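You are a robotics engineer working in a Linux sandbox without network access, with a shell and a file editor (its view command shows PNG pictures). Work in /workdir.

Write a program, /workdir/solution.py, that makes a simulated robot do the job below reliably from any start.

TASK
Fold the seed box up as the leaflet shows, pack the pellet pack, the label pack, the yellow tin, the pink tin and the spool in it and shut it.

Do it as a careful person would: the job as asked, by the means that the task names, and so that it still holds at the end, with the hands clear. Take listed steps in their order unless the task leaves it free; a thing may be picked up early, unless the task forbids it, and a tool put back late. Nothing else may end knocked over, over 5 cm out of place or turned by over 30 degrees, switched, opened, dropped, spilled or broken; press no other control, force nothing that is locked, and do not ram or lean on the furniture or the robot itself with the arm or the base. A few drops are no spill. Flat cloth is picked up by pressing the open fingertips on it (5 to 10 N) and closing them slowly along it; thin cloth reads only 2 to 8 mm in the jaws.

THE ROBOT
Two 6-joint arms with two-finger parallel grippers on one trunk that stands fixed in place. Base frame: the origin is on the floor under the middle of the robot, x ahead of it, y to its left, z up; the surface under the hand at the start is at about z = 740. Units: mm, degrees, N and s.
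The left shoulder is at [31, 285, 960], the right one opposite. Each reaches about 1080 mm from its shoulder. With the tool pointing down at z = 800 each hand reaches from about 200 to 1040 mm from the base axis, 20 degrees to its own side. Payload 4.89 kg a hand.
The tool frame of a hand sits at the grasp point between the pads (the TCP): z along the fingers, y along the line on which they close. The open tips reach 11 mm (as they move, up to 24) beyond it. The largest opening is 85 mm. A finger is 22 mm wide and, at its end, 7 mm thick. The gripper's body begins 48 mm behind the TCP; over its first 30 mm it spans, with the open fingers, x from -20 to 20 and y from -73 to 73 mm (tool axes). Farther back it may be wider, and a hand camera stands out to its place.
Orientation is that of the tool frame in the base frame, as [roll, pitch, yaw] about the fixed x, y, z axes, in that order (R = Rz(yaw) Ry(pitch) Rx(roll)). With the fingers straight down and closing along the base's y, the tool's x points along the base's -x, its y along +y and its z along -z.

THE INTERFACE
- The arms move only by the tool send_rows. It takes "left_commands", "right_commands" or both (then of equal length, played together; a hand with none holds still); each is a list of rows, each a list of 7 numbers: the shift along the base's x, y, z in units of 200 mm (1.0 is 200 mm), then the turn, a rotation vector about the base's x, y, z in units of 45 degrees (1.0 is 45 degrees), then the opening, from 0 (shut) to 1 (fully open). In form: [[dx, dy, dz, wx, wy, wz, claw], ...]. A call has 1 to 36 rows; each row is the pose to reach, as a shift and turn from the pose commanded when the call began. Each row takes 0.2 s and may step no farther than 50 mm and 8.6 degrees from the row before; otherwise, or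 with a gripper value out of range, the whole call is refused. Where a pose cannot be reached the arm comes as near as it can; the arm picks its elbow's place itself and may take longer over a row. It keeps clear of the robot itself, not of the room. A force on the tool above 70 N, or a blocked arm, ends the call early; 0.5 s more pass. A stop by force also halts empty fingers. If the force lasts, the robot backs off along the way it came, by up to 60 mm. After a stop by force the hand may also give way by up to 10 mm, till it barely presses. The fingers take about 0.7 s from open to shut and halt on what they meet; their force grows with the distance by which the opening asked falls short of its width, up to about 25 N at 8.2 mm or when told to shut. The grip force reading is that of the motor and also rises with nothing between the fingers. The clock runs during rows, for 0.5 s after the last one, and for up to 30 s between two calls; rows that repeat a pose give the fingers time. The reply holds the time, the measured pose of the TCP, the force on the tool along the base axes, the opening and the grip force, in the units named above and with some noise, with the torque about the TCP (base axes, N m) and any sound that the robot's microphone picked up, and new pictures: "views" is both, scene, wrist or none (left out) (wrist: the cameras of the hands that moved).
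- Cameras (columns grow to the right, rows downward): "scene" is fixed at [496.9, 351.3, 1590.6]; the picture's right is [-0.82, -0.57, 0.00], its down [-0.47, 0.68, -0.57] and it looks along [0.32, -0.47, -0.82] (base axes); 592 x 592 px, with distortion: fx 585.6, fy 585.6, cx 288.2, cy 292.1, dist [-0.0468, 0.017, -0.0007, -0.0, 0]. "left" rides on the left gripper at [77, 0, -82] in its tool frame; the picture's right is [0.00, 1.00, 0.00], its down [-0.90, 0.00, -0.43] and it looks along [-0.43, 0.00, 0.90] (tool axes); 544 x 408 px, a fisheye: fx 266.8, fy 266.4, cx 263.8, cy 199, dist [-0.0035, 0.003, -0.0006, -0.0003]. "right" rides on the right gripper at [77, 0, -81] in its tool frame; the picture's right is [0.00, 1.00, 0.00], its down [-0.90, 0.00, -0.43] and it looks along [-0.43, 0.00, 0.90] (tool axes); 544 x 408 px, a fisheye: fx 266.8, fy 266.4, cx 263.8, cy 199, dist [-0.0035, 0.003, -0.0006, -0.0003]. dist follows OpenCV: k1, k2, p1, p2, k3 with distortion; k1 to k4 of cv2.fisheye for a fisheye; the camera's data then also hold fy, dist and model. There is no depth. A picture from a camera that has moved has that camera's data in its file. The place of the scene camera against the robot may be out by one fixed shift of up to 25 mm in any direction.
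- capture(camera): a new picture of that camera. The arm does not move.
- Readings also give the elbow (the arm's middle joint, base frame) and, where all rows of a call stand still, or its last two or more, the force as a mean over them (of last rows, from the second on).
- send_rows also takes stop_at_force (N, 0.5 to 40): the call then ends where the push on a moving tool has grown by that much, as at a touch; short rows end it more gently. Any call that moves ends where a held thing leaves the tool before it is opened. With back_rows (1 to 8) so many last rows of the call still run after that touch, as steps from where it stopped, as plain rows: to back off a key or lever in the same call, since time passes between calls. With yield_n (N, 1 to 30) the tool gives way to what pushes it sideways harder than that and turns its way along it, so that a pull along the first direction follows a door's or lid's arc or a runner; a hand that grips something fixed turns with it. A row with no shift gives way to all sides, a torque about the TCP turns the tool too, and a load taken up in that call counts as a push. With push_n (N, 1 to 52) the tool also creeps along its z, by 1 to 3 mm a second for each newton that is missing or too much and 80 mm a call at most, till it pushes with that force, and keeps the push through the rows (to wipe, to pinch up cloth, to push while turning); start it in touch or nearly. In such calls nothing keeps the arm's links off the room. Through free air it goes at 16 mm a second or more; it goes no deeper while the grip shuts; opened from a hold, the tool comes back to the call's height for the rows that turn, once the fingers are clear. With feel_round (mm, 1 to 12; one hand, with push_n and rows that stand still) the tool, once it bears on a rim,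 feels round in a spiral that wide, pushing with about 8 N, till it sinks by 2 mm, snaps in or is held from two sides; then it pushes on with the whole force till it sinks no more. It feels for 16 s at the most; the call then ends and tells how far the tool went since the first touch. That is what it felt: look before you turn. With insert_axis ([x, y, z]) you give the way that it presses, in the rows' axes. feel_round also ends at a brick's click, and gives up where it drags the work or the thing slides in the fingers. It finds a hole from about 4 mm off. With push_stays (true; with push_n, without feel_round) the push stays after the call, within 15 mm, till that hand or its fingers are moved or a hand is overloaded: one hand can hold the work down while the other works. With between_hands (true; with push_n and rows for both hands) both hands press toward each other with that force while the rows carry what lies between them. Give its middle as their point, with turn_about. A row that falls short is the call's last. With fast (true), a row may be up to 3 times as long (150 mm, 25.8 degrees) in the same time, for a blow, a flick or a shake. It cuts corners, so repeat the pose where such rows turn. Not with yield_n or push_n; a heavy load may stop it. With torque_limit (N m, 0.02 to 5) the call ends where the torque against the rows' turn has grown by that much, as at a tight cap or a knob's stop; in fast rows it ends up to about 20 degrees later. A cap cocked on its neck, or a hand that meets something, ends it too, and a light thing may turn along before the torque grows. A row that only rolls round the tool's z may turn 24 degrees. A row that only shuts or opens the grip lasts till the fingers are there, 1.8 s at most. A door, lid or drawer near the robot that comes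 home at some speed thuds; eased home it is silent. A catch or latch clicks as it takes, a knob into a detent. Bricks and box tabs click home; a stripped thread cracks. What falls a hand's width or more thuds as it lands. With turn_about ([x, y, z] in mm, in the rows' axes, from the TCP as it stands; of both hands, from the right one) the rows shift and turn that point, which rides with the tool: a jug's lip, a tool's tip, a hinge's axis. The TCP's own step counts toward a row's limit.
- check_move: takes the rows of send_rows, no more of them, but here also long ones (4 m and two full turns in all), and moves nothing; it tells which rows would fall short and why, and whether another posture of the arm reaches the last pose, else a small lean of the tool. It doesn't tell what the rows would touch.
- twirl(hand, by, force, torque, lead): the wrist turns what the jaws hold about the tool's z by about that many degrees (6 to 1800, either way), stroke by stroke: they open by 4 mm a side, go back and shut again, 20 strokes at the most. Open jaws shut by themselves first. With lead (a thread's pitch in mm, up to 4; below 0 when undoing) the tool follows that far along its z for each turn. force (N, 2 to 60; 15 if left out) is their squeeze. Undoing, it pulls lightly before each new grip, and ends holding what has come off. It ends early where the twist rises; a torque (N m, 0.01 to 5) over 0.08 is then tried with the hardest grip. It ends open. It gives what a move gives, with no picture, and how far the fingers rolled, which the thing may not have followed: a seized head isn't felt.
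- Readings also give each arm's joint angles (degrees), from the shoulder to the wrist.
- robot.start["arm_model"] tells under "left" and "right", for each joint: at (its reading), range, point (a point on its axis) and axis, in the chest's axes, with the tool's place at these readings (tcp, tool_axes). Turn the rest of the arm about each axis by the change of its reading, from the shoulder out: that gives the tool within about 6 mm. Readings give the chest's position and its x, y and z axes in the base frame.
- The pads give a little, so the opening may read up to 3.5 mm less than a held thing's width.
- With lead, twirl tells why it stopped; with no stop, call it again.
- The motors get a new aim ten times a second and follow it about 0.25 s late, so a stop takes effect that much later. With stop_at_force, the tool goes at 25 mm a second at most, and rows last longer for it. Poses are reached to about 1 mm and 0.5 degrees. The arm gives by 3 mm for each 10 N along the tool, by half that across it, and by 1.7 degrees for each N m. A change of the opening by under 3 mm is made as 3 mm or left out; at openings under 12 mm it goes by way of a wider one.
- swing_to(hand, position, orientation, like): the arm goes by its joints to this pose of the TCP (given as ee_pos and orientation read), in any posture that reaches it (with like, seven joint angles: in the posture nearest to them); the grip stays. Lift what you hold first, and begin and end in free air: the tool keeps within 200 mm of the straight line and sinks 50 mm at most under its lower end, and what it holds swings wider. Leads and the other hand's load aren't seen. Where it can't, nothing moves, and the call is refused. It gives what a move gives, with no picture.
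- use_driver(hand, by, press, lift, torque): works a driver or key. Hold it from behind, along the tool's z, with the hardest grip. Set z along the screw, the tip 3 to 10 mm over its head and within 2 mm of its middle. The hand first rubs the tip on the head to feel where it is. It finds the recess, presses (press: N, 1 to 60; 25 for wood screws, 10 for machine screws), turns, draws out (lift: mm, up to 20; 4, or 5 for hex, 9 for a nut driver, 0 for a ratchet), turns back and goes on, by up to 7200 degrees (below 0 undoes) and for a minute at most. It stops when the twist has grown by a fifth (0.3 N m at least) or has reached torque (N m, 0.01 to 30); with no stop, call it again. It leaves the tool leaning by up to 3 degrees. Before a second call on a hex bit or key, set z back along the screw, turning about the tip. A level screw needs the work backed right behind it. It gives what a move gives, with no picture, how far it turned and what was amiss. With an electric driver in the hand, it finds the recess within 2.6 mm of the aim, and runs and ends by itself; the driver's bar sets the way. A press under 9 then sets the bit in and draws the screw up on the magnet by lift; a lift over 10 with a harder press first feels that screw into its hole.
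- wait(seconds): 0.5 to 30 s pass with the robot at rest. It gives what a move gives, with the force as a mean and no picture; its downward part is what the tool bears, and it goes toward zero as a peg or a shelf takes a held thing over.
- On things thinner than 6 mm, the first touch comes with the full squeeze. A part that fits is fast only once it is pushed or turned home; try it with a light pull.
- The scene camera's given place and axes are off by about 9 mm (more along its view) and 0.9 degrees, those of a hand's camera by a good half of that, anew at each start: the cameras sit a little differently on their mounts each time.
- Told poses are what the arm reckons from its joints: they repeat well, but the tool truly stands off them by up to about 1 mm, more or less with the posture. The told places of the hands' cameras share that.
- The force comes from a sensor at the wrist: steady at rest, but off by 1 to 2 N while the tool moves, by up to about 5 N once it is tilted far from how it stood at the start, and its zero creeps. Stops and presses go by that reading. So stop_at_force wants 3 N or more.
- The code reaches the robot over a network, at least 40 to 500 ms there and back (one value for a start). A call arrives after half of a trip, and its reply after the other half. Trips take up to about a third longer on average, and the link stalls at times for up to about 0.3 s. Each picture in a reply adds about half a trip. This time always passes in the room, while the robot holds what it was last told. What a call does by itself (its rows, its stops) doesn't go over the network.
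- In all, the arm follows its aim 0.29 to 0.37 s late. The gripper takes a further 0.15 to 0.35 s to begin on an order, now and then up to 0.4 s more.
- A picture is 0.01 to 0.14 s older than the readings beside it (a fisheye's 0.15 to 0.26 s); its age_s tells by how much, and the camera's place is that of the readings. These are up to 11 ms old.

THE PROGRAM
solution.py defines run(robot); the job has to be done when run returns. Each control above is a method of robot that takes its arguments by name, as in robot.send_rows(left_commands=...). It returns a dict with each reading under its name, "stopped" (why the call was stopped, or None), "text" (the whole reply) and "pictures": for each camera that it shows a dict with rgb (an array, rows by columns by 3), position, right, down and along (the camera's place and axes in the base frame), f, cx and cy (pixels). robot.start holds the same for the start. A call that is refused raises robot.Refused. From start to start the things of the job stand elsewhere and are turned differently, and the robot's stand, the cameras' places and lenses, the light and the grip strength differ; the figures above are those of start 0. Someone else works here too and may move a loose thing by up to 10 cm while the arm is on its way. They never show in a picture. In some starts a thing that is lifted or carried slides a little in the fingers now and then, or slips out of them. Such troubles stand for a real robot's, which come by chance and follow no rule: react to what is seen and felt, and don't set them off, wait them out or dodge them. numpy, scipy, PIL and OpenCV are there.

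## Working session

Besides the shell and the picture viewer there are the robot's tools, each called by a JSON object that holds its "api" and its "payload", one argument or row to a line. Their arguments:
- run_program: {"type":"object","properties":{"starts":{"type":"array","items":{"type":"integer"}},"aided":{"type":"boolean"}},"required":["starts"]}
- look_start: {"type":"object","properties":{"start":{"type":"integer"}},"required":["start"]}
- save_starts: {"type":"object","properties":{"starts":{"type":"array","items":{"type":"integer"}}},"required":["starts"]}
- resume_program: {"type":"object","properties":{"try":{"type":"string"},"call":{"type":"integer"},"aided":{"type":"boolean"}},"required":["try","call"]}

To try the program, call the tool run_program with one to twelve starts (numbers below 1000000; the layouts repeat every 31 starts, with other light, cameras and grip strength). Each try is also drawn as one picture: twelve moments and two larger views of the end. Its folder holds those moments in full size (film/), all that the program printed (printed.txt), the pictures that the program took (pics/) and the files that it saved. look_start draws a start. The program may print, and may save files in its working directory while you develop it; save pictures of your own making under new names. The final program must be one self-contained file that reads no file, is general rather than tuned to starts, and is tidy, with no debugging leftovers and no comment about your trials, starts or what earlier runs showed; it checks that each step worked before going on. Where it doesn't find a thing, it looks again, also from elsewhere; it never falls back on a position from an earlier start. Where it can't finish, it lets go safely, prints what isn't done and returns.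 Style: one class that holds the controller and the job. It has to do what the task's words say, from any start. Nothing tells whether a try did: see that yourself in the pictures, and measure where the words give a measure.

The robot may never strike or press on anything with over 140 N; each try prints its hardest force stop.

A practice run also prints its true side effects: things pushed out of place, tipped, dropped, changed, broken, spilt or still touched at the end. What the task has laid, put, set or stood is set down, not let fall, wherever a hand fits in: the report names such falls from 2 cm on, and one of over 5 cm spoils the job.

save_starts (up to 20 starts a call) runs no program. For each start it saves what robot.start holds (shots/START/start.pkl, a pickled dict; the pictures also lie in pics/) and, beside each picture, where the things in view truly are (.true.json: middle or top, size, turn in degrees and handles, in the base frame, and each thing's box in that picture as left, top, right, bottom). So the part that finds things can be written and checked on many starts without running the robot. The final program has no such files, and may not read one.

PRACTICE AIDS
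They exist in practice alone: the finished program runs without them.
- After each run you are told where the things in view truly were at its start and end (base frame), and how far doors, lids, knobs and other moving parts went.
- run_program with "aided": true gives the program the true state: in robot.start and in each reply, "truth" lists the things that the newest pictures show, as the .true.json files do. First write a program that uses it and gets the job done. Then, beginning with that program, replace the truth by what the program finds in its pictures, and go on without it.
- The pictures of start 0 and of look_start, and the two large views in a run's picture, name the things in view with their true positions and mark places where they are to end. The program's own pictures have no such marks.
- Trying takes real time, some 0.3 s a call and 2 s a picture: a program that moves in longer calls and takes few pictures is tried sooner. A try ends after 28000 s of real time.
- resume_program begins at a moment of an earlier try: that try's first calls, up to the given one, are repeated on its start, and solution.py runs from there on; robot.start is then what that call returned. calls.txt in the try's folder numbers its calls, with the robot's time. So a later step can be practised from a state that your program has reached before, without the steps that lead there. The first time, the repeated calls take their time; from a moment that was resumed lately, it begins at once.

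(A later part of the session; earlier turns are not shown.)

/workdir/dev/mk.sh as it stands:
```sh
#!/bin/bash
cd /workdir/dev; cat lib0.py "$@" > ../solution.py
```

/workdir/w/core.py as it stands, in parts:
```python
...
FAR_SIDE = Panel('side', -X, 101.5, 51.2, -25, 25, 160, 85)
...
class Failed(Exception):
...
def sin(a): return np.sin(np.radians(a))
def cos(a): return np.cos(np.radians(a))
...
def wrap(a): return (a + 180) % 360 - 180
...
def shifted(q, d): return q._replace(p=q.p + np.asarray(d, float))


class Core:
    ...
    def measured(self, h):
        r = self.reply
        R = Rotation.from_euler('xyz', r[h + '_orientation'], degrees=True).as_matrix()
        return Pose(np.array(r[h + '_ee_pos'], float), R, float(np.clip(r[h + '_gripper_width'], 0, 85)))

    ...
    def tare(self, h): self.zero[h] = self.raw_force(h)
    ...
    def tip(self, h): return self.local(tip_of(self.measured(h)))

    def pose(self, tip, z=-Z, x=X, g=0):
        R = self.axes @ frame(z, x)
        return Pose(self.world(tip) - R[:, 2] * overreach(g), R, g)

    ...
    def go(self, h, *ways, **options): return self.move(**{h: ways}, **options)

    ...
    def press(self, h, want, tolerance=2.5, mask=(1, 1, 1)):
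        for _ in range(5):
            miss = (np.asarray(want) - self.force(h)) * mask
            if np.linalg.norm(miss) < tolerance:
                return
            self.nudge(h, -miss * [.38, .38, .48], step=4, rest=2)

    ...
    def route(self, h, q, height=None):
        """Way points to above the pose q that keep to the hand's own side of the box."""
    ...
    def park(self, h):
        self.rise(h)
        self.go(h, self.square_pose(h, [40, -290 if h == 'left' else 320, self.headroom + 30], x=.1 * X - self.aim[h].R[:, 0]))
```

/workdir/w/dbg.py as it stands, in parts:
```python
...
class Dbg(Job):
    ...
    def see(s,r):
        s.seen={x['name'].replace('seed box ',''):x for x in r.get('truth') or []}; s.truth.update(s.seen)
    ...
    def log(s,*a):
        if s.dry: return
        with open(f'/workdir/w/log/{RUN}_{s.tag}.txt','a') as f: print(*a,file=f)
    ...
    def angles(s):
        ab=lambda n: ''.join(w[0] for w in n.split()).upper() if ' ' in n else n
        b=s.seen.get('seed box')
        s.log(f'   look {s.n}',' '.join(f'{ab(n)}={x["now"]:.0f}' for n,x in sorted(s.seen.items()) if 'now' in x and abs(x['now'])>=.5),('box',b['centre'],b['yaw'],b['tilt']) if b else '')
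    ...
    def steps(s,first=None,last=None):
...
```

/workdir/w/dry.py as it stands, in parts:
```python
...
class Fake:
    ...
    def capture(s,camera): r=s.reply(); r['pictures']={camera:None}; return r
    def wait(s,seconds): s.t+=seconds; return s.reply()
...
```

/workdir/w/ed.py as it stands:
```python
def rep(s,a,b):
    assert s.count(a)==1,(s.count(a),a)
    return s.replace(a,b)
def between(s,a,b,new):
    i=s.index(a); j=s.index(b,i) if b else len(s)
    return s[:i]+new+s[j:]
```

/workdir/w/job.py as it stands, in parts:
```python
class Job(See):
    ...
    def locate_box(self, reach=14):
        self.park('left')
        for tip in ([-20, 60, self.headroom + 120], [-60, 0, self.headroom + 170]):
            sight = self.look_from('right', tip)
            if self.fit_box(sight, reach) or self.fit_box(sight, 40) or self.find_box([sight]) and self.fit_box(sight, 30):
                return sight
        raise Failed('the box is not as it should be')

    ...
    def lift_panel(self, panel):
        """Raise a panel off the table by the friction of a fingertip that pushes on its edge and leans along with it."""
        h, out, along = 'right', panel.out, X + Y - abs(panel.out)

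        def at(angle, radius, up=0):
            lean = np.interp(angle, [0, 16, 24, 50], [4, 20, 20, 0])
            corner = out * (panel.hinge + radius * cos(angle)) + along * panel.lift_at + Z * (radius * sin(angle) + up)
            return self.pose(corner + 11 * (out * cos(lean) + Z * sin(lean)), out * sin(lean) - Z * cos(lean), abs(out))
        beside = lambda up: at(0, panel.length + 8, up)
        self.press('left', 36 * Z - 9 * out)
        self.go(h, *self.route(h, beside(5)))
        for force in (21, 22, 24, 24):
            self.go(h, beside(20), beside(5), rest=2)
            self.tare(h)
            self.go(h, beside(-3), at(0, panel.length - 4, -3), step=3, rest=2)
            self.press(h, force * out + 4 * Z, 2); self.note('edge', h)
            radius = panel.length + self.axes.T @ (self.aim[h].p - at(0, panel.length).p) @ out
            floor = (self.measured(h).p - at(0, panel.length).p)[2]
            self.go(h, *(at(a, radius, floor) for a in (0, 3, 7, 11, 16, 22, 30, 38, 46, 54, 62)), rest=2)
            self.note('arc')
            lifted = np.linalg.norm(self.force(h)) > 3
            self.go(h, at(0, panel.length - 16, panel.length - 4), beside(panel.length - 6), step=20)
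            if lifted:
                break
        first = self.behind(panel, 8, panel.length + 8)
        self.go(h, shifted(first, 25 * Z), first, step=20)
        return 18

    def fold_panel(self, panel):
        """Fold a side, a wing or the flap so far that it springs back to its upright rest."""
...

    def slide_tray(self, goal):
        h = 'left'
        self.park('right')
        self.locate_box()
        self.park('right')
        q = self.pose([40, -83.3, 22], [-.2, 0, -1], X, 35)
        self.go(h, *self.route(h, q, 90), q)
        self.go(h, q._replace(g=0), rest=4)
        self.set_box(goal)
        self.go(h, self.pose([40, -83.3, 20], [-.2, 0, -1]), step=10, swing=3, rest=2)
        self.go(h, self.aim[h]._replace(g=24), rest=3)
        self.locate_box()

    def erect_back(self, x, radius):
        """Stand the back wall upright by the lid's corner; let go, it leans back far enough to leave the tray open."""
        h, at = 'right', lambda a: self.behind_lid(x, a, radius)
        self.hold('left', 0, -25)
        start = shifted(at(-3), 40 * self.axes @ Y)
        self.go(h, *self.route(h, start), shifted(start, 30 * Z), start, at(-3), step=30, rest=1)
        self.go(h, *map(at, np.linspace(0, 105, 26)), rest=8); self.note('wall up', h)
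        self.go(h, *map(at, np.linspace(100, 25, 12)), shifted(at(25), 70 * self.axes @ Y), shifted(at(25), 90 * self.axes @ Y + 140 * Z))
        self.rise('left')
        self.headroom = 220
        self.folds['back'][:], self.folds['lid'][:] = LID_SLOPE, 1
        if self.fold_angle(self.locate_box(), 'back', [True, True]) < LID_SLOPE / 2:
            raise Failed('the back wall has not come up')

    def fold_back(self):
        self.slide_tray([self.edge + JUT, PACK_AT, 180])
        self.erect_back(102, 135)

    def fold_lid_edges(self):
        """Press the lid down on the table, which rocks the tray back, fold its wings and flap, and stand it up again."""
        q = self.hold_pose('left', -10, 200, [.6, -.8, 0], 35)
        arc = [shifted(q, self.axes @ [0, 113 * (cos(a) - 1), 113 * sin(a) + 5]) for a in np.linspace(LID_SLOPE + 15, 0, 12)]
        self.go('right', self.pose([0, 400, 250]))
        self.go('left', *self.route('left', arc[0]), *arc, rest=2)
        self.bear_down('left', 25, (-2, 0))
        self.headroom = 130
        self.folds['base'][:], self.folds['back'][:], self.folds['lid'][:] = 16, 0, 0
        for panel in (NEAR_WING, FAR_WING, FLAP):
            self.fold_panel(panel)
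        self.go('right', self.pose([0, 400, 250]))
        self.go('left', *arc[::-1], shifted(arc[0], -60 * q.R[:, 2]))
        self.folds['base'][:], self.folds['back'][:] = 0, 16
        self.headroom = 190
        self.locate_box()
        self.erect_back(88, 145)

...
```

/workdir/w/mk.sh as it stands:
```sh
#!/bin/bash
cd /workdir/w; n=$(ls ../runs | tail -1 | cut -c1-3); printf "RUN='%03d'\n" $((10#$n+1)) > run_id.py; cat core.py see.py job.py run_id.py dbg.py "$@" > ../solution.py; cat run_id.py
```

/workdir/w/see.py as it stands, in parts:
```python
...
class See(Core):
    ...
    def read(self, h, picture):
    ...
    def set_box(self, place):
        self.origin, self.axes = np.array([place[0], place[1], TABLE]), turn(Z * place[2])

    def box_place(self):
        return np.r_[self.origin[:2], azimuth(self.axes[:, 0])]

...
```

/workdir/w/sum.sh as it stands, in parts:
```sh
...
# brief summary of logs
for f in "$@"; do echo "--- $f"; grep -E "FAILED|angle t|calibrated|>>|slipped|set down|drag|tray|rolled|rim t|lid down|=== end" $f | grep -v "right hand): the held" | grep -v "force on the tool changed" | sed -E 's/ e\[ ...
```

```bash
cd /workdir/w; sed -n '/=== fold_sides/,/=== fold_ears/p' log/059_733.txt | cut -c1-190 | grep -vE " over "; grep -hE " edge t| arc t" log/059_*.txt | sed -E 's/^#[0-9]+ //; s/ t=[0-9]+//; s/g0.0//g; s/ +/ /g' | awk 'NR%2{a=$0;next}{sub(/.*\| R/,"",$0); print a, "->", $0}' | grep -E "R \[ ?-1[56][0-9]\.?[0-9]? -2" | cut -c1-170
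```

```text
=== fold_sides after call 31 t=61.7 edge=641.0844986210088
#38 hold t=78 | L [ 10.1 -25.2   8. ] e[-3.  -0.1 14.9] F[-2.5  0.7 25.2] g0.0
   look 48 RBE=-21 RFE=-21 RS=87 ('box', [714.0, -233.0, 741.0], -179.0, 0)
#48 fit t=112 good 756 stray 0 err [ 0.2  1.8 -0.3] si[0]=86 frar[0]=-18 baar[0]=-20
#48 angle t=112 side 86.2
#55 edge t=129 | R [-162.7  -25.     0.3] e[-6.6  0.9  4.2] F[-20.3  -0.2   3.5] g0.0
#56 arc t=132 | L [  9.5 -25.4   7.9] e[ 0.4  2.  20.3] F[ 8.1  0.5 34.9] g0.0 | R [-132.2  -25.1   37.6] e[ 0.6 -0.1  0. ] F[ 0.2 -0.   0.2] g0.0
#61 edge t=141 | R [-162.7  -24.7    0.2] e[-6.8  1.4  4.4] F[-20.3  -0.3   3.4] g0.0
#62 arc t=144 | L [  9.6 -25.4   7.9] e[ 0.5  2.  20.3] F[ 8.5  0.5 34.9] g0.0 | R [-132.5  -24.9   37.6] e[0.2 0.  0.3] F[ 0.1 -0.1 -0.5] g0.0
#67 edge t=153 | R [-162.7  -24.5    1.2] e[-8.3  1.5  4.7] F[-24.7   0.3   2.5] g0.0
#68 arc t=156 | L [ 10.1 -25.4   7.9] e[ 0.9  2.  20.3] F[ 9.7  0.2 35.1] g0.0 | R [-133.8  -24.9   39. ] e[-1.8  0.2  2.2] F[-5.3 -0.3  2.9] g0.0
   look 79 LFE=-14 LS=85 RBE=-21 RFE=-21 RS=87 ('box', [714.0, -233.0, 741.0], -180.0, 0)
#79 fit t=186 good 755 stray 0 err [0.1 1.7 0.4] si[0]=86 si[1]=85 frar[0]=-18 frar[1]=-18 baar[0]=-20 baar[1]=-14
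#79 angle t=186 side 85.4
=== fold_ears after call 79 t=186.2 edge=641.0844986210088
edge | R [-163.2 -23.8 1.1] e[-7.8 1.5 5.1] F[-20.3 -0.8 4.2]  ->  [-137.8 -24. 44.9] e[-5.1 1. 7.3] F[-11.6 0.2 10.3] 
edge | R [-164.3 -24.5 0.5] e[-7.2 1.1 5. ] F[-20.3 0.3 4.3]  ->  [-137.9 -24.5 45.2] e[-4.3 0.5 6.6] F[-10.7 0.8 9.8] 
edge | R [-163.1 -24.5 1.5] e[-6.8 1. 5. ] F[-20.1 -0.5 4.4]  ->  [-137.1 -24.5 45.8] e[-4. 0.6 6.9] F[-10.5 0.2 10.2] 
edge | R [-162.1 -23.6 1.1] e[-7.5 1.9 4.5] F[-22.2 -0.9 2.8]  ->  [-137.3 -23.7 44.9] e[-4.9 1.3 7.9] F[-12. -0.1 12.9] 
edge | R [-163.7 -24.9 1. ] e[-6.8 0.7 5.5] F[-19.6 -0.7 4.3]  ->  [-137.4 -24.7 45.7] e[-4. 0.2 6.7] F[-10.3 0.9 9. ] 
edge | R [-162.7 -25. 0.3] e[-6.6 0.9 4.2] F[-20.3 -0.2 3.5]  ->  [-132.2 -25.1 37.6] e[ 0.6 -0.1 0. ] F[ 0.2 -0. 0.2] 
edge | R [-162.7 -24.7 0.2] e[-6.8 1.4 4.4] F[-20.3 -0.3 3.4]  ->  [-132.5 -24.9 37.6] e[0.2 0. 0.3] F[ 0.1 -0.1 -0.5] 
edge | R [-162.7 -24.5 1.2] e[-8.3 1.5 4.7] F[-24.7 0.3 2.5]  ->  [-133.8 -24.9 39. ] e[-1.8 0.2 2.2] F[-5.3 -0.3 2.9] 
edge | R [-163.3 -24.1 1.5] e[-8.1 1.7 4. ] F[-20.2 -0.6 3.9]  ->  [-138.1 -23.9 45.2] e[-5.5 1.1 7.4] F[-11.9 0.3 11.7] 
edge | R [-163.1 -24.3 0.3] e[-7. 1.5 4.4] F[-19.5 -0. 3.9]  ->  [-137.7 -24. 44.2] e[-4.6 0.9 6.7] F[-11.4 -1.1 10.9] 
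edge | R [-163.8 -25.2 0.8] e[-7.2 0.5 4.7] F[-20. -0.8 2.7]  ->  [-137.7 -25. 45. ] e[-4.4 0.1 6.6] F[-10.3 -0.2 9.3] 
edge | R [-164.1 -24.3 0.9] e[-7.9 1.6 4.9] F[-20.9 -0.2 3.5]  ->  [-138.1 -24. 45.5] e[-4.9 1. 7.3] F[-10.6 0.4 11.2] 
```

```bash
cd /workdir/w; cat > /tmp/e.py <<'E'
from ed import *
s=open('job.py').read()
s=rep(s,"def erect_back(self, x, radius):","def erect_back(self, x, radius, first):")
s=rep(s,"""        start = shifted(at(-3), 40 * self.axes @ Y)
        self.go(h, *self.route(h, start), shifted(start, 30 * Z), start, at(-3), step=30, rest=1)
        self.go(h, *map(at, np.linspace(0, 105, 26)), rest=8)""","""        start = shifted(at(first), 40 * self.axes @ Y)
        self.go(h, *self.route(h, start), shifted(start, 40 * Z), rest=1)
        self.go(h, start, at(first), step=10, rest=1)
        self.go(h, *map(at, np.linspace(first + 3, 105, 26)), rest=8)""")
s=rep(s,"self.erect_back(102, 135)","self.erect_back(102, 135, -3)")
s=rep(s,"self.erect_back(88, 145)","self.erect_back(88, 145, 9)")
s=between(s,"    def slide_tray(","    def erect_back(",'''    def slide_tray(self, goal):
        """Take the tray by its front wall and slide it to this place."""
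        h = 'left'
        self.park('right')
        self.locate_box()
        for _ in range(3):
            self.park('right')
            q = self.pose([40, -83.3, 22], [-.2, 0, -1], X, 35)
            self.go(h, *self.route(h, q, 90), q)
            self.go(h, q._replace(g=0), rest=4)
            self.set_box(goal)
            self.go(h, self.pose([40, -83.3, 20], [-.2, 0, -1]), step=10, swing=3, rest=2)
            self.go(h, self.aim[h]._replace(g=24), rest=3)
            self.locate_box()
            if (abs(wrap(self.box_place() - goal)) < (4, 15, 1.5)).all():
                return
        raise Failed('the tray does not follow the hand')

''')
open('job.py','w').write(s)
E
PYTHONPATH=. python /tmp/e.py
cat > t2.py <<'E'
def run(robot):
    s=Dbg(robot); panel=FAR_SIDE
    h, out, along = 'right', panel.out, X + Y - abs(panel.out)
    s.press('left', 36 * Z - 9 * out)
    def trial(force, leans, angles, down=4):
        def at(angle, radius, up=0):
            lean = np.interp(angle, [0, 16, 24, 50], leans)
            corner = out * (panel.hinge + radius * cos(angle)) + along * panel.lift_at + Z * (radius * sin(angle) + up)
            return s.pose(corner + 11 * (out * cos(lean) + Z * sin(lean)), out * sin(lean) - Z * cos(lean), abs(out))
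        beside = lambda up: at(0, panel.length + 8, up)
        s.go(h, beside(20), beside(5), rest=2)
        s.tare(h)
        s.go(h, beside(-3), at(0, panel.length - 4, -3), step=3, rest=2)
        s.press(h, force * out + down * Z, 1.5); f0=s.force(h); z0=s.tip(h)[2]
        radius = panel.length + s.axes.T @ (s.aim[h].p - at(0, panel.length).p) @ out
        floor = (s.measured(h).p - at(0, panel.length).p)[2]
        s.go(h, *(at(a, radius, floor) for a in angles), rest=2)
        f=s.force(h)
        s.log(force,leans,angles,down,'F0',f0,'z0 %.1f floor %.1f'%(z0,floor),'F',f,'OK' if np.linalg.norm(f)>4 else '--')
        s.go(h, shifted(s.aim[h], 22*s.axes@out), step=8)
    s.go(h, *s.route(h, s.pose([-172,-25,10],-Z,X)))
    A=(0,3,7,11,16,22)
    for force in (14,20):
        for leans in ([4,20,20,0],[0,16,20,0],[8,20,20,0],[-4,10,15,0],[4,4,4,0],[12,20,20,0],[-10,-10,-10,0]):
            trial(force,leans,A)
        trial(force,[4,20,20,0],(0,1,2,3,5,7,11,16,22))
        trial(force,[4,20,20,0],(0,8,16,22))
        trial(force,[4,20,20,0],A,10)
E
./mk.sh t2.py; grep -E "^(4[6-9]|5[0-2]) " ../runs/059_start92/calls.txt
```

```text
RUN='060'
46 106.1 s send_rows
47 111.5 s send_rows
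48 111.7 s capture
49 113.5 s send_rows
50 114.9 s send_rows
51 120.1 s send_rows
52 123.0 s send_rows
```

{"api": "resume_program", "payload": {
  "try": "059_start92",
  "call": 50,
  "aided": true
}}

```text
start 92: the program ran to its end; ended at 393 s after 150 calls; force stops 0; side effects: seed box is still touched; picture: runs/060_start92/film.png
truly, at the start (base frame, mm): seed box middle [812.0, -103.0, 741.0], turned -166.0 degrees; pellet pack middle [933.0, 203.0, 752.0], turned 102.0 degrees; seed box inside top [813.0, -105.0, 743.0], turned -166.0 degrees; label pack middle [717.0, 365.0, 750.0], turned 103.0 degrees; yellow tin middle [844.0, 268.0, 751.0], turned 46.0 degrees; pink tin middle [1039.0, 223.0, 751.0], turned -128.0 degrees; spool middle [727.0, 157.0, 753.0], turned -93.0 degrees; seed box right side middle [689.0, -134.0, 741.0], turned to 0.0 degrees (shut 90.0, open 0.0); seed box right front ear middle [662.0, -25.0, 741.0], turned to -0.0 degrees (shut 90.0, open 0.0); seed box inner wall middle [771.0, 61.0, 741.0], turned to -0.0 degrees (shut 90.0, open 0.0); seed box right back ear middle [716.0, -242.0, 741.0], turned to 0.0 degrees (shut 90.0, open 0.0); seed box wall top middle [778.0, 34.0, 741.0], turned to -0.0 degrees (shut 90.0, open 0.0); seed box front wall middle [785.0, 6.0, 741.0], turned to -0.0 degrees (shut 90.0, open 0.0); seed box right lid wing middle [752.0, -347.0, 741.0], turned to 0.0 degrees (shut 90.0, open 0.0)
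truly, at the end (base frame, mm): seed box middle [714.0, -232.0, 741.0], turned -180.0 degrees; pellet pack middle [933.0, 203.0, 752.0], turned 102.0 degrees; seed box inside top [714.0, -234.0, 743.0], turned -180.0 degrees; label pack middle [717.0, 365.0, 750.0], turned 103.0 degrees; yellow tin middle [844.0, 268.0, 751.0], turned 46.0 degrees; pink tin middle [1039.0, 223.0, 751.0], turned -128.0 degrees; spool middle [727.0, 157.0, 753.0], turned -93.0 degrees; seed box left side middle [834.0, -232.0, 760.0], turned to 45.9 degrees (shut 90.0, open 0.0); seed box front wall middle [714.0, -120.0, 742.0], turned to 0.0 degrees (shut 90.0, open 0.0); seed box left front ear middle [833.0, -119.0, 760.0], turned to 0.0 degrees (shut 90.0, open 0.0); seed box right side middle [611.0, -233.0, 767.0], turned to 86.8 degrees (shut 90.0, open 0.0); seed box wall top middle [714.0, -91.0, 742.0], turned to -0.0 degrees (shut 90.0, open 0.0); seed box right front ear middle [601.0, -122.0, 766.0], turned to -21.1 degrees (shut 90.0, open 0.0); seed box inner wall middle [714.0, -63.0, 742.0], turned to 0.0 degrees (shut 90.0, open 0.0); seed box left back ear middle [834.0, -344.0, 760.0], turned to 0.0 degrees (shut 90.0, open 0.0); seed box back wall middle [715.0, -345.0, 741.0], turned to 0.0 degrees (shut 90.0, open 0.0)
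truly, parts that move: seed box right side turns from 90 (shut) to 0 (open) degrees: 0 at the start, 0 to 151.7 on the way, 86.8 at the end; seed box right front ear turns from 90 (shut) to 0 (open) degrees: -0 at the start, -47.1 to -0 on the way, -21.1 at the end; seed box inner wall turns from 90 (shut) to 0 (open) degrees: -0 at the start, -0 to -0 on the way, 0 at the end; seed box right back ear turns from 90 (shut) to 0 (open) degrees: 0 at the start, -47.1 to 0 on the way, -21.1 at the end; seed box wall top turns from 90 (shut) to 0 (open) degrees: -0 at the start, -0 to -0 on the way, -0 at the end; seed box front wall turns from 90 (shut) to 0 (open) degrees: -0 at the start, -0 to -0 on the way, 0 at the end; seed box right lid wing turns from 90 (shut) to 0 (open) degrees: 0 at the start, 0 to 0.1 on the way, 0.1 at the end; seed box back wall turns from 90 (shut) to 0 (open) degrees: -0 at the start, -0 to -0 on the way, 0 at the end
state loaded
```

```bash
cd /workdir/w; cat log/060_733.txt | cut -c1-170
```

```text
14 [4, 20, 20, 0] (0, 3, 7, 11, 16, 22) 4 F0 [-14.1  -1.    4.3] z0 0.1 floor -0.7 F [-0.6  0.4 -0.4] --
14 [0, 16, 20, 0] (0, 3, 7, 11, 16, 22) 4 F0 [-14.5  -1.2   4.5] z0 -0.4 floor -0.4 F [-16.   -1.7   1.1] OK
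14 [8, 20, 20, 0] (0, 3, 7, 11, 16, 22) 4 F0 [-13.1   1.    4.6] z0 1.0 floor -0.6 F [-12.3  -2.1   0.9] OK
14 [-4, 10, 15, 0] (0, 3, 7, 11, 16, 22) 4 F0 [-13.1  -0.5   4. ] z0 -0.4 floor 0.4 F [-13.7  -1.    1.5] OK
14 [4, 4, 4, 0] (0, 3, 7, 11, 16, 22) 4 F0 [-14.3  -1.    3. ] z0 0.1 floor -0.7 F [-7.7 -0.7 -1.4] OK
14 [12, 20, 20, 0] (0, 3, 7, 11, 16, 22) 4 F0 [-14.   -0.3   2.8] z0 2.6 floor 0.2 F [-8.2 -0.4 -0. ] OK
14 [-10, -10, -10, 0] (0, 3, 7, 11, 16, 22) 4 F0 [-13.7  -0.2   3.6] z0 1.0 floor 3.0 F [-4.7  0.6 -1.5] OK
14 [4, 20, 20, 0] (0, 1, 2, 3, 5, 7, 11, 16, 22) 4 F0 [-14.5  -0.5   2.8] z0 0.5 floor -0.3 F [-10.7  -1.    2.9] OK
14 [4, 20, 20, 0] (0, 8, 16, 22) 4 F0 [-13.9   1.2   3.3] z0 0.1 floor -0.7 F [-10.3  -0.2   2.3] OK
14 [4, 20, 20, 0] (0, 3, 7, 11, 16, 22) 10 F0 [-14.5   0.2  10.6] z0 0.2 floor -0.6 F [-11.6  -1.6   4.4] OK
20 [4, 20, 20, 0] (0, 3, 7, 11, 16, 22) 4 F0 [-18.9   0.    5.9] z0 6.1 floor 5.3 F [-8.1 -0.4  3. ] OK
20 [0, 16, 20, 0] (0, 3, 7, 11, 16, 22) 4 F0 [-17.1  -1.2   7.7] z0 8.1 floor 8.1 F [-6.1 -0.3  1.4] OK
20 [8, 20, 20, 0] (0, 3, 7, 11, 16, 22) 4 F0 [-13.3   0.4   8.5] z0 13.5 floor 11.9 F [-4.8  0.8 -0.1] OK
20 [-4, 10, 15, 0] (0, 3, 7, 11, 16, 22) 4 F0 [-10.2   1.2   9.6] z0 4.6 floor 5.3 F [-3.7  0.6  0. ] --
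20 [4, 4, 4, 0] (0, 3, 7, 11, 16, 22) 4 F0 [-7.8  0.5  9.3] z0 9.4 floor 8.6 F [-3.4  0.3 -0.5] --
20 [12, 20, 20, 0] (0, 3, 7, 11, 16, 22) 4 F0 [-6.1  0.   8.6] z0 13.4 floor 11.1 F [-2.4 -0.2 -0.4] --
20 [-10, -10, -10, 0] (0, 3, 7, 11, 16, 22) 4 F0 [-7.7  0.2  9. ] z0 4.6 floor 6.5 F [-1.9  0.2 -1.4] --
20 [4, 20, 20, 0] (0, 1, 2, 3, 5, 7, 11, 16, 22) 4 F0 [-6.4 -1.8 10.7] z0 10.0 floor 9.2 F [-3.2  0.6 -1.7] --
20 [4, 20, 20, 0] (0, 8, 16, 22) 4 F0 [-6.6  0.7  9.7] z0 10.4 floor 9.6 F [-2.8 -0.4 -1.3] --
20 [4, 20, 20, 0] (0, 3, 7, 11, 16, 22) 10 F0 [-11.    0.8  13.8] z0 6.5 floor 5.7 F [-3.4 -0.1 -0.6] --
```

```bash
cd /workdir/w; for f in log/05[139]_*.txt; do echo -n "$(grep -c ' edge t' $f) "; done; echo
cat > /tmp/e.py <<'E'
from ed import *
s=open('t2.py').read()
s=between(s,"        s.log(force","    s.go(h, *s.route",'''        s.log(force,leans[:2],angles,down,'F0',f0,'z0 %.1f floor %.1f'%(z0,floor),'F',f,'OK' if np.linalg.norm(f)>4 else '--')
        s.go(h, shifted(s.aim[h], 20*s.axes@out), step=10)
''')
s=between(s,"    A=(0",None,'''    A=(0,3,7)
    for force in (14,20,9):
        for leans in ([4,20,20,0],[0,16,20,0],[8,20,20,0],[-3,13,15,0],[2,2,2,0],[0,0,0,0]):
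            trial(force,leans,A)
        trial(force,[4,20,20,0],(0,1,2,3,5,7))
        trial(force,[4,20,20,0],A)
''')
open('t2.py','w').write(s)
E
PYTHONPATH=. python /tmp/e.py; ./mk.sh t2.py
```

```text
4 4 3 1 3 1 3 1 5 3 4 3 3 5 5 3 3 3 3 3 3 5 3 3 3 3 
RUN='061'
```

{"api": "resume_program", "payload": {
  "try": "059_start92",
  "call": 50,
  "aided": true
}}

```text
start 92: the program ran to its end; ended at 367 s after 144 calls; force stops 0; side effects: seed box is still touched; picture: runs/061_start92/film.png
truly, at the start (base frame, mm): seed box middle [812.0, -103.0, 741.0], turned -166.0 degrees; pellet pack middle [933.0, 203.0, 752.0], turned 102.0 degrees; seed box inside top [813.0, -105.0, 743.0], turned -166.0 degrees; label pack middle [717.0, 365.0, 750.0], turned 103.0 degrees; yellow tin middle [844.0, 268.0, 751.0], turned 46.0 degrees; pink tin middle [1039.0, 223.0, 751.0], turned -128.0 degrees; spool middle [727.0, 157.0, 753.0], turned -93.0 degrees; seed box right side middle [689.0, -134.0, 741.0], turned to 0.0 degrees (shut 90.0, open 0.0); seed box right front ear middle [662.0, -25.0, 741.0], turned to -0.0 degrees (shut 90.0, open 0.0); seed box inner wall middle [771.0, 61.0, 741.0], turned to -0.0 degrees (shut 90.0, open 0.0); seed box right back ear middle [716.0, -242.0, 741.0], turned to 0.0 degrees (shut 90.0, open 0.0); seed box wall top middle [778.0, 34.0, 741.0], turned to -0.0 degrees (shut 90.0, open 0.0); seed box front wall middle [785.0, 6.0, 741.0], turned to -0.0 degrees (shut 90.0, open 0.0); seed box right lid wing middle [752.0, -347.0, 741.0], turned to 0.0 degrees (shut 90.0, open 0.0)
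truly, at the end (base frame, mm): seed box middle [713.0, -233.0, 741.0], turned 180.0 degrees; pellet pack middle [933.0, 203.0, 752.0], turned 102.0 degrees; seed box inside top [713.0, -235.0, 743.0], turned 180.0 degrees; label pack middle [717.0, 365.0, 750.0], turned 103.0 degrees; yellow tin middle [844.0, 268.0, 751.0], turned 46.0 degrees; pink tin middle [1039.0, 223.0, 751.0], turned -128.0 degrees; spool middle [727.0, 157.0, 753.0], turned -93.0 degrees; seed box left side middle [841.0, -233.0, 742.0], turned to 0.5 degrees (shut 90.0, open 0.0); seed box front wall middle [714.0, -121.0, 742.0], turned to 0.0 degrees (shut 90.0, open 0.0); seed box right side middle [610.0, -233.0, 767.0], turned to 86.8 degrees (shut 90.0, open 0.0); seed box left front ear middle [841.0, -121.0, 742.0], turned to -0.0 degrees (shut 90.0, open 0.0); seed box wall top middle [714.0, -92.0, 742.0], turned to -0.0 degrees (shut 90.0, open 0.0); seed box right front ear middle [600.0, -122.0, 766.0], turned to -21.1 degrees (shut 90.0, open 0.0); seed box inner wall middle [714.0, -63.0, 742.0], turned to 0.0 degrees (shut 90.0, open 0.0); seed box left back ear middle [840.0, -345.0, 742.0], turned to 0.0 degrees (shut 90.0, open 0.0); seed box back wall middle [713.0, -345.0, 741.0], turned to 0.0 degrees (shut 90.0, open 0.0)
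truly, parts that move: seed box right side turns from 90 (shut) to 0 (open) degrees: 0 at the start, 0 to 86.8 on the way, 86.8 at the end; seed box right front ear turns from 90 (shut) to 0 (open) degrees: -0 at the start, -21.2 to -0 on the way, -21.1 at the end; seed box inner wall turns from 90 (shut) to 0 (open) degrees: -0 at the start, -0 to -0 on the way, 0 at the end; seed box right back ear turns from 90 (shut) to 0 (open) degrees: 0 at the start, -21.1 to 0 on the way, -21.1 at the end; seed box wall top turns from 90 (shut) to 0 (open) degrees: -0 at the start, -0 to -0 on the way, -0 at the end; seed box front wall turns from 90 (shut) to 0 (open) degrees: -0 at the start, -0 to -0 on the way, 0 at the end; seed box right lid wing turns from 90 (shut) to 0 (open) degrees: 0 at the start, 0 to 0 on the way, 0 at the end; seed box left side turns from 90 (shut) to 0 (open) degrees: 0 at the start, 0 to 9.4 on the way, 0.5 at the end
state loaded
```

```bash
cd /workdir/w; cat log/061_733.txt | cut -c1-170
```

```text
14 [4, 20] (0, 3, 7) 4 F0 [-14.4  -0.8   3.7] z0 0.1 floor -0.7 F [-14.9  -1.3  -0.2] OK
14 [0, 16] (0, 3, 7) 4 F0 [-13.5  -0.9   4.6] z0 -0.5 floor -0.5 F [-15.3  -2.5  -1. ] OK
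14 [8, 20] (0, 3, 7) 4 F0 [-15.2  -0.5   3.7] z0 1.0 floor -0.6 F [-17.2  -1.   -0.6] OK
14 [-3, 13] (0, 3, 7) 4 F0 [-14.7  -0.2   3.9] z0 -0.4 floor 0.2 F [-14.9   0.   -0.8] OK
14 [2, 2] (0, 3, 7) 4 F0 [-13.5  -1.1   3.6] z0 -0.2 floor -0.6 F [-13.3  -0.8  -1.6] OK
14 [0, 0] (0, 3, 7) 4 F0 [-13.9  -0.2   3.4] z0 -0.6 floor -0.6 F [-15.9  -0.5  -0.3] OK
14 [4, 20] (0, 1, 2, 3, 5, 7) 4 F0 [-14.3   0.2   3.6] z0 0.3 floor -0.5 F [-16.2  -2.2  -1. ] OK
14 [4, 20] (0, 3, 7) 4 F0 [-14.5  -1.    3. ] z0 0.3 floor -0.5 F [-14.3   0.   -0.6] OK
20 [4, 20] (0, 3, 7) 4 F0 [-19.4   0.5   3.7] z0 0.3 floor -0.5 F [-21.8  -0.9   0.6] OK
20 [0, 16] (0, 3, 7) 4 F0 [-19.6   0.1   4. ] z0 -0.5 floor -0.5 F [-20.3  -1.3   0.2] OK
20 [8, 20] (0, 3, 7) 4 F0 [-19.1   0.2   3.4] z0 1.0 floor -0.6 F [-20.1  -1.9   0.5] OK
20 [-3, 13] (0, 3, 7) 4 F0 [-19.4   0.8   3.7] z0 -0.4 floor 0.2 F [-19.4  -1.3   0. ] OK
20 [2, 2] (0, 3, 7) 4 F0 [-18.7  -0.3   3.5] z0 -0.3 floor -0.7 F [-18.9  -0.3  -0.2] OK
20 [0, 0] (0, 3, 7) 4 F0 [-21.8   0.8   2.7] z0 -0.7 floor -0.7 F [-21.7  -1.4  -0.3] OK
20 [4, 20] (0, 1, 2, 3, 5, 7) 4 F0 [-19.5   0.4   3.3] z0 0.3 floor -0.5 F [-21.1  -1.9   0.9] OK
20 [4, 20] (0, 3, 7) 4 F0 [-19.5  -0.2   3.2] z0 0.4 floor -0.4 F [-21.4  -2.    0.9] OK
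9 [4, 20] (0, 3, 7) 4 F0 [-7.9 -0.2  3.6] z0 -0.1 floor -0.9 F [-11.2   0.4  -0.5] OK
9 [0, 16] (0, 3, 7) 4 F0 [-9.9  0.9  3.7] z0 -0.8 floor -0.8 F [-11.9  -1.   -1.3] OK
9 [8, 20] (0, 3, 7) 4 F0 [-10.    0.7   3.6] z0 0.9 floor -0.7 F [-11.6  -0.6  -1.3] OK
9 [-3, 13] (0, 3, 7) 4 F0 [-9.1  0.4  4.6] z0 -0.4 floor 0.2 F [-10.8  -1.8  -1.2] OK
9 [2, 2] (0, 3, 7) 4 F0 [-9.4  0.5  3.4] z0 -0.3 floor -0.7 F [-11.   -0.8  -1.9] OK
9 [0, 0] (0, 3, 7) 4 F0 [-8.2 -0.9  3.8] z0 -0.7 floor -0.7 F [-8.9 -1.1 -1.9] OK
9 [4, 20] (0, 1, 2, 3, 5, 7) 4 F0 [-10.3  -0.5   3.7] z0 0.2 floor -0.6 F [-12.4  -0.9  -1.2] OK
9 [4, 20] (0, 3, 7) 4 F0 [-8.2 -0.6  4.2] z0 0.2 floor -0.6 F [-9.3 -0.3 -1.1] OK
```

```bash
cd /workdir/w; cat > t2.py <<'E'
def run(robot):
    s=Dbg(robot); panel=FAR_SIDE
    h, out, along = 'right', panel.out, X + Y - abs(panel.out)
    def trial(force, leans, angles, down=4):
        def at(angle, radius, up=0):
            lean = np.interp(angle, [0, 16, 24, 50], leans)
            corner = out * (panel.hinge + radius * cos(angle)) + along * panel.lift_at + Z * (radius * sin(angle) + up)
            return s.pose(corner + 11 * (out * cos(lean) + Z * sin(lean)), out * sin(lean) - Z * cos(lean), abs(out))
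        beside = lambda up: at(0, panel.length + 8, up)
        s.go(h, beside(20), beside(5), rest=2)
        s.tare(h)
        s.go(h, beside(-3), at(0, panel.length - 4, -3), step=3, rest=2)
        s.press(h, force * out + down * Z, 1.5); f0=s.force(h); z0=s.tip(h)[2]
        radius = panel.length + s.axes.T @ (s.aim[h].p - at(0, panel.length).p) @ out
        floor = (s.measured(h).p - at(0, panel.length).p)[2]
        ang=lambda: (s.see(robot.capture(camera='right')), s.seen.get('left side',{}).get('now'))[1]
        s.go(h, *(at(a, radius, floor) for a in angles), rest=1)
        f=s.force(h); a1=ang(); f2=robot.wait(seconds=2)['right_ft_force']; a2=ang()
        s.go(h, shifted(s.aim[h], 20*s.axes@out), step=10)
        s.log(force,leans[:2],angles[-1],'F0',f0,'floor %.1f'%floor,'F',f,'angle',a1,a2,'rest',ang())
    s.go(h, *s.route(h, s.pose([-172,-25,10],-Z,X)))
    A=(0,3,7,10)
    for force in (20,14):
        for leans in ([0,0,0,0],[4,20,20,0],[0,16,20,0],[-3,-3,0,0],[0,8,8,0],[4,20,20,0],[0,0,0,0]):
            trial(force,leans,A)
E
./mk.sh t2.py
```

```text
RUN='062'
```

{"api": "resume_program", "payload": {
  "try": "059_start92",
  "call": 50,
  "aided": true
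}}

```text
start 92: the program ran to its end; ended at 305 s after 137 calls; force stops 0; side effects: seed box is still touched; picture: runs/062_start92/film.png
truly, at the start (base frame, mm): seed box middle [812.0, -103.0, 741.0], turned -166.0 degrees; pellet pack middle [933.0, 203.0, 752.0], turned 102.0 degrees; seed box inside top [813.0, -105.0, 743.0], turned -166.0 degrees; label pack middle [717.0, 365.0, 750.0], turned 103.0 degrees; yellow tin middle [844.0, 268.0, 751.0], turned 46.0 degrees; pink tin middle [1039.0, 223.0, 751.0], turned -128.0 degrees; spool middle [727.0, 157.0, 753.0], turned -93.0 degrees; seed box right side middle [689.0, -134.0, 741.0], turned to 0.0 degrees (shut 90.0, open 0.0); seed box right front ear middle [662.0, -25.0, 741.0], turned to -0.0 degrees (shut 90.0, open 0.0); seed box inner wall middle [771.0, 61.0, 741.0], turned to -0.0 degrees (shut 90.0, open 0.0); seed box right back ear middle [716.0, -242.0, 741.0], turned to 0.0 degrees (shut 90.0, open 0.0); seed box wall top middle [778.0, 34.0, 741.0], turned to -0.0 degrees (shut 90.0, open 0.0); seed box front wall middle [785.0, 6.0, 741.0], turned to -0.0 degrees (shut 90.0, open 0.0); seed box right lid wing middle [752.0, -347.0, 741.0], turned to 0.0 degrees (shut 90.0, open 0.0)
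truly, at the end (base frame, mm): seed box middle [713.0, -233.0, 741.0], turned 180.0 degrees; pellet pack middle [933.0, 203.0, 752.0], turned 102.0 degrees; seed box inside top [713.0, -235.0, 743.0], turned 180.0 degrees; label pack middle [717.0, 365.0, 750.0], turned 103.0 degrees; yellow tin middle [844.0, 268.0, 751.0], turned 46.0 degrees; pink tin middle [1039.0, 223.0, 751.0], turned -128.0 degrees; spool middle [727.0, 157.0, 753.0], turned -93.0 degrees; seed box left side middle [840.0, -234.0, 742.0], turned to 0.0 degrees (shut 90.0, open 0.0); seed box front wall middle [713.0, -121.0, 742.0], turned to 0.0 degrees (shut 90.0, open 0.0); seed box right side middle [610.0, -232.0, 767.0], turned to 86.8 degrees (shut 90.0, open 0.0); seed box left front ear middle [840.0, -122.0, 742.0], turned to 0.0 degrees (shut 90.0, open 0.0); seed box wall top middle [713.0, -92.0, 742.0], turned to -0.0 degrees (shut 90.0, open 0.0); seed box right front ear middle [600.0, -122.0, 766.0], turned to -21.1 degrees (shut 90.0, open 0.0); seed box inner wall middle [714.0, -64.0, 742.0], turned to 0.0 degrees (shut 90.0, open 0.0); seed box left back ear middle [839.0, -346.0, 742.0], turned to 0.0 degrees (shut 90.0, open 0.0); seed box back wall middle [712.0, -345.0, 741.0], turned to 0.0 degrees (shut 90.0, open 0.0)
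truly, parts that move: seed box right side turns from 90 (shut) to 0 (open) degrees: 0 at the start, 0 to 86.8 on the way, 86.8 at the end; seed box right front ear turns from 90 (shut) to 0 (open) degrees: -0 at the start, -21.2 to -0 on the way, -21.1 at the end; seed box inner wall turns from 90 (shut) to 0 (open) degrees: -0 at the start, -0 to -0 on the way, 0 at the end; seed box right back ear turns from 90 (shut) to 0 (open) degrees: 0 at the start, -21.1 to 0 on the way, -21.1 at the end; seed box wall top turns from 90 (shut) to 0 (open) degrees: -0 at the start, -0 to -0 on the way, -0 at the end; seed box front wall turns from 90 (shut) to 0 (open) degrees: -0 at the start, -0 to -0 on the way, 0 at the end; seed box right lid wing turns from 90 (shut) to 0 (open) degrees: 0 at the start, 0 to 0 on the way, 0 at the end; seed box left side turns from 90 (shut) to 0 (open) degrees: 0 at the start, 0 to 11.6 on the way, 0 at the end
state loaded
```

```bash
cd /workdir/w; cat log/062_733.txt | cut -c1-170
```

```text
20 [0, 0] 10 F0 [-19.7  -0.2   2.7] floor -0.5 F [-19.5  -2.3  -0.5] angle 10.7 10.7 rest 0.1
20 [4, 20] 10 F0 [-19.4   0.3   3. ] floor -0.6 F [-18.9  -1.5   0.9] angle 10.8 10.8 rest -0.0
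20 [0, 16] 10 F0 [-18.9   0.6   4.5] floor -0.4 F [-21.   -2.5   0.9] angle 10.6 10.6 rest 0.1
20 [-3, -3] 10 F0 [-19.2  -0.    4. ] floor 0.4 F [-19.4  -1.6  -0.4] angle 10.8 10.8 rest 0.2
20 [0, 8] 10 F0 [-19.4   0.1   4.1] floor -0.6 F [-19.   -1.8  -0.7] angle 11.1 11.1 rest -0.0
20 [4, 20] 10 F0 [-19.7  -0.4   2.6] floor -0.5 F [-19.7  -1.7  -0.2] angle 11.6 11.6 rest 0.1
20 [0, 0] 10 F0 [-19.5  -0.3   3.6] floor -0.4 F [-19.5  -1.7  -0.4] angle 10.7 10.7 rest 0.1
14 [0, 0] 10 F0 [-14.3  -0.4   3.9] floor -0.5 F [-15.1  -0.4  -1.5] angle 10.0 10.0 rest 0.1
14 [4, 20] 10 F0 [-14.6  -1.    3.5] floor -0.5 F [-14.9  -1.1  -0.9] angle 10.3 10.3 rest -0.0
14 [0, 16] 10 F0 [-14.8  -0.3   3.9] floor -0.7 F [-15.9  -1.1   0.2] angle 10.0 10.0 rest -0.0
14 [-3, -3] 10 F0 [-13.6  -0.1   4. ] floor 0.2 F [-12.7  -0.3  -1.7] angle 10.4 10.4 rest -0.0
14 [0, 8] 10 F0 [-13.9  -0.4   3.4] floor -0.6 F [-17.4  -2.8  -0.8] angle 10.3 10.4 rest -0.0
14 [4, 20] 10 F0 [-14.1  -0.6   2.6] floor -0.5 F [-15.   -0.6  -1.8] angle 10.8 10.8 rest -0.0
14 [0, 0] 10 F0 [-14.   -0.5   4.8] floor -0.6 F [-14.2  -1.   -1.1] angle 9.9 10.0 rest 0.0
```

```bash
cd /workdir/w; cat > /tmp/e.py <<'E'
from ed import *
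s=open('t2.py').read()
s=between(s,"        s.go(h, *(at(a, radius, floor) for a in angles), rest=1)",None,'''        o=[]
        for part in angles:
            s.go(h, *(at(a, radius, floor) for a in part), rest=1); f=s.force(h); a=part[-1]
            o.append(f'{a}:{ang()} N{-f[0]*cos(a)+f[2]*sin(a):.0f} T{f[0]*sin(a)+f[2]*cos(a):.1f}')
        s.go(h, shifted(s.aim[h], 25*s.axes@out), step=10)
        s.log(force,leans[:3],'F0 %.0f'%f0[0],' | '.join(o),'rest',ang())
    s.go(h, *s.route(h, s.pose([-172,-25,10],-Z,X)))
    A=((0,3,7,11),(14,),(16,),(19,),(22,))
    for force,leans in ((20,[4,20,20,0]),(20,[0,0,0,0]),(20,[4,20,20,0]),(20,[0,16,20,0]),(20,[0,8,8,0]),(14,[4,20,20,0]),(14,[0,0,0,0]),(14,[0,8,8,0]),(14,[0,16,20,0])):
        trial(force,leans,A)
''')
open('t2.py','w').write(s)
E
PYTHONPATH=. python /tmp/e.py; ./mk.sh t2.py
```

```text
RUN='063'
```

{"api": "resume_program", "payload": {
  "try": "059_start92",
  "call": 50,
  "aided": true
}}

```text
start 92: the program ran to its end; ended at 276 s after 149 calls; force stops 0; side effects: seed box is still touched; picture: runs/063_start92/film.png
truly, at the start (base frame, mm): seed box middle [812.0, -103.0, 741.0], turned -166.0 degrees; pellet pack middle [933.0, 203.0, 752.0], turned 102.0 degrees; seed box inside top [813.0, -105.0, 743.0], turned -166.0 degrees; label pack middle [717.0, 365.0, 750.0], turned 103.0 degrees; yellow tin middle [844.0, 268.0, 751.0], turned 46.0 degrees; pink tin middle [1039.0, 223.0, 751.0], turned -128.0 degrees; spool middle [727.0, 157.0, 753.0], turned -93.0 degrees; seed box right side middle [689.0, -134.0, 741.0], turned to 0.0 degrees (shut 90.0, open 0.0); seed box right front ear middle [662.0, -25.0, 741.0], turned to -0.0 degrees (shut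 90.0, open 0.0); seed box inner wall middle [771.0, 61.0, 741.0], turned to -0.0 degrees (shut 90.0, open 0.0); seed box right back ear middle [716.0, -242.0, 741.0], turned to 0.0 degrees (shut 90.0, open 0.0); seed box wall top middle [778.0, 34.0, 741.0], turned to -0.0 degrees (shut 90.0, open 0.0); seed box front wall middle [785.0, 6.0, 741.0], turned to -0.0 degrees (shut 90.0, open 0.0); seed box right lid wing middle [752.0, -347.0, 741.0], turned to 0.0 degrees (shut 90.0, open 0.0)
truly, at the end (base frame, mm): seed box middle [713.0, -233.0, 741.0], turned -180.0 degrees; pellet pack middle [933.0, 203.0, 752.0], turned 102.0 degrees; seed box inside top [713.0, -235.0, 743.0], turned -180.0 degrees; label pack middle [717.0, 365.0, 750.0], turned 103.0 degrees; yellow tin middle [844.0, 268.0, 751.0], turned 46.0 degrees; pink tin middle [1039.0, 223.0, 751.0], turned -128.0 degrees; spool middle [727.0, 157.0, 753.0], turned -93.0 degrees; seed box left side middle [839.0, -233.0, 752.0], turned to 23.1 degrees (shut 90.0, open 0.0); seed box front wall middle [713.0, -121.0, 742.0], turned to 0.0 degrees (shut 90.0, open 0.0); seed box right side middle [611.0, -233.0, 767.0], turned to 86.8 degrees (shut 90.0, open 0.0); seed box left front ear middle [838.0, -120.0, 752.0], turned to -0.0 degrees (shut 90.0, open 0.0); seed box wall top middle [713.0, -92.0, 742.0], turned to -0.0 degrees (shut 90.0, open 0.0); seed box right front ear middle [600.0, -122.0, 766.0], turned to -21.1 degrees (shut 90.0, open 0.0); seed box inner wall middle [713.0, -63.0, 742.0], turned to 0.0 degrees (shut 90.0, open 0.0); seed box left back ear middle [838.0, -345.0, 752.0], turned to 0.0 degrees (shut 90.0, open 0.0); seed box back wall middle [714.0, -345.0, 741.0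], turned to 0.0 degrees (shut 90.0, open 0.0)
truly, parts that move: seed box right side turns from 90 (shut) to 0 (open) degrees: 0 at the start, 0 to 86.8 on the way, 86.8 at the end; seed box right front ear turns from 90 (shut) to 0 (open) degrees: -0 at the start, -21.2 to -0 on the way, -21.1 at the end; seed box inner wall turns from 90 (shut) to 0 (open) degrees: -0 at the start, -0 to -0 on the way, 0 at the end; seed box right back ear turns from 90 (shut) to 0 (open) degrees: 0 at the start, -21.1 to 0 on the way, -21.1 at the end; seed box wall top turns from 90 (shut) to 0 (open) degrees: -0 at the start, -0 to -0 on the way, -0 at the end; seed box front wall turns from 90 (shut) to 0 (open) degrees: -0 at the start, -0 to -0 on the way, 0 at the end; seed box right lid wing turns from 90 (shut) to 0 (open) degrees: 0 at the start, 0 to 0 on the way, 0 at the end; seed box left side turns from 90 (shut) to 0 (open) degrees: 0 at the start, 0 to 46.6 on the way, 23.1 at the end
state loaded
```

```bash
cd /workdir/w; cat log/063_733.txt | cut -c1-190
```

```text
20 [4, 20, 20] F0 -20 11:11.9 N22 T-3.4 | 14:14.2 N20 T-3.7 | 16:16.7 N20 T-3.5 | 19:19.3 N19 T-3.6 | 22:21.7 N19 T-4.6 rest 5.5
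20 [0, 0, 0] F0 -19 11:18.0 N17 T-2.9 | 14:20.1 N17 T-3.6 | 16:21.6 N16 T-4.1 | 19:24.2 N15 T-4.4 | 22:27.5 N15 T-4.2 rest 10.0
20 [4, 20, 20] F0 -21 11:22.5 N19 T-0.2 | 14:26.0 N18 T-1.0 | 16:28.1 N17 T-1.1 | 19:30.2 N16 T-1.2 | 22:33.1 N16 T-0.8 rest 13.4
20 [0, 16, 20] F0 -20 11:29.2 N16 T1.3 | 14:31.5 N17 T0.4 | 16:34.3 N16 T0.3 | 19:36.3 N15 T-0.7 | 22:39.2 N15 T-0.7 rest 17.4
20 [0, 8, 8] F0 -19 11:35.1 N11 T0.4 | 14:36.8 N11 T-0.1 | 16:39.0 N9 T-1.1 | 19:40.4 N7 T-2.3 | 22:42.5 N5 T-2.7 rest 20.5
14 [4, 20, 20] F0 -14 11:35.2 N13 T1.9 | 14:38.2 N12 T1.3 | 16:40.2 N12 T0.7 | 19:41.6 N11 T-0.3 | 22:44.0 N10 T-0.5 rest 21.5
14 [0, 0, 0] F0 -14 11:32.2 N4 T-1.1 | 14:34.4 N3 T-1.6 | 16:36.2 N3 T-1.8 | 19:37.7 N2 T-2.7 | 22:39.5 N3 T-2.7 rest 21.8
14 [0, 8, 8] F0 -14 11:35.1 N8 T1.0 | 14:38.0 N8 T-0.6 | 16:39.5 N8 T-0.5 | 19:41.3 N5 T-1.8 | 22:43.0 N4 T-2.3 rest 21.9
14 [0, 16, 20] F0 -14 11:37.5 N10 T0.9 | 14:40.2 N10 T1.4 | 16:41.9 N10 T0.9 | 19:44.3 N9 T-0.3 | 22:46.6 N8 T-0.8 rest 23.1
```

```bash
cd /workdir/w; cat > /tmp/e.py <<'E'
from ed import *
s=open('job.py').read()
s=rep(s,"for a in (0, 3, 7, 11, 16, 22, 30, 38, 46, 54, 62)), rest=2)","for a in (*range(0, 26, 2), 30, 38, 46, 54, 62)), rest=2)")
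open('job.py','w').write(s)
E
PYTHONPATH=. python /tmp/e.py; cat > t2.py <<'E'
def run(robot):
    s=Dbg(robot); s.fold_panel(FAR_SIDE); s.steps('fold_ears')
E
./mk.sh t2.py
```

```text
RUN='064'
```

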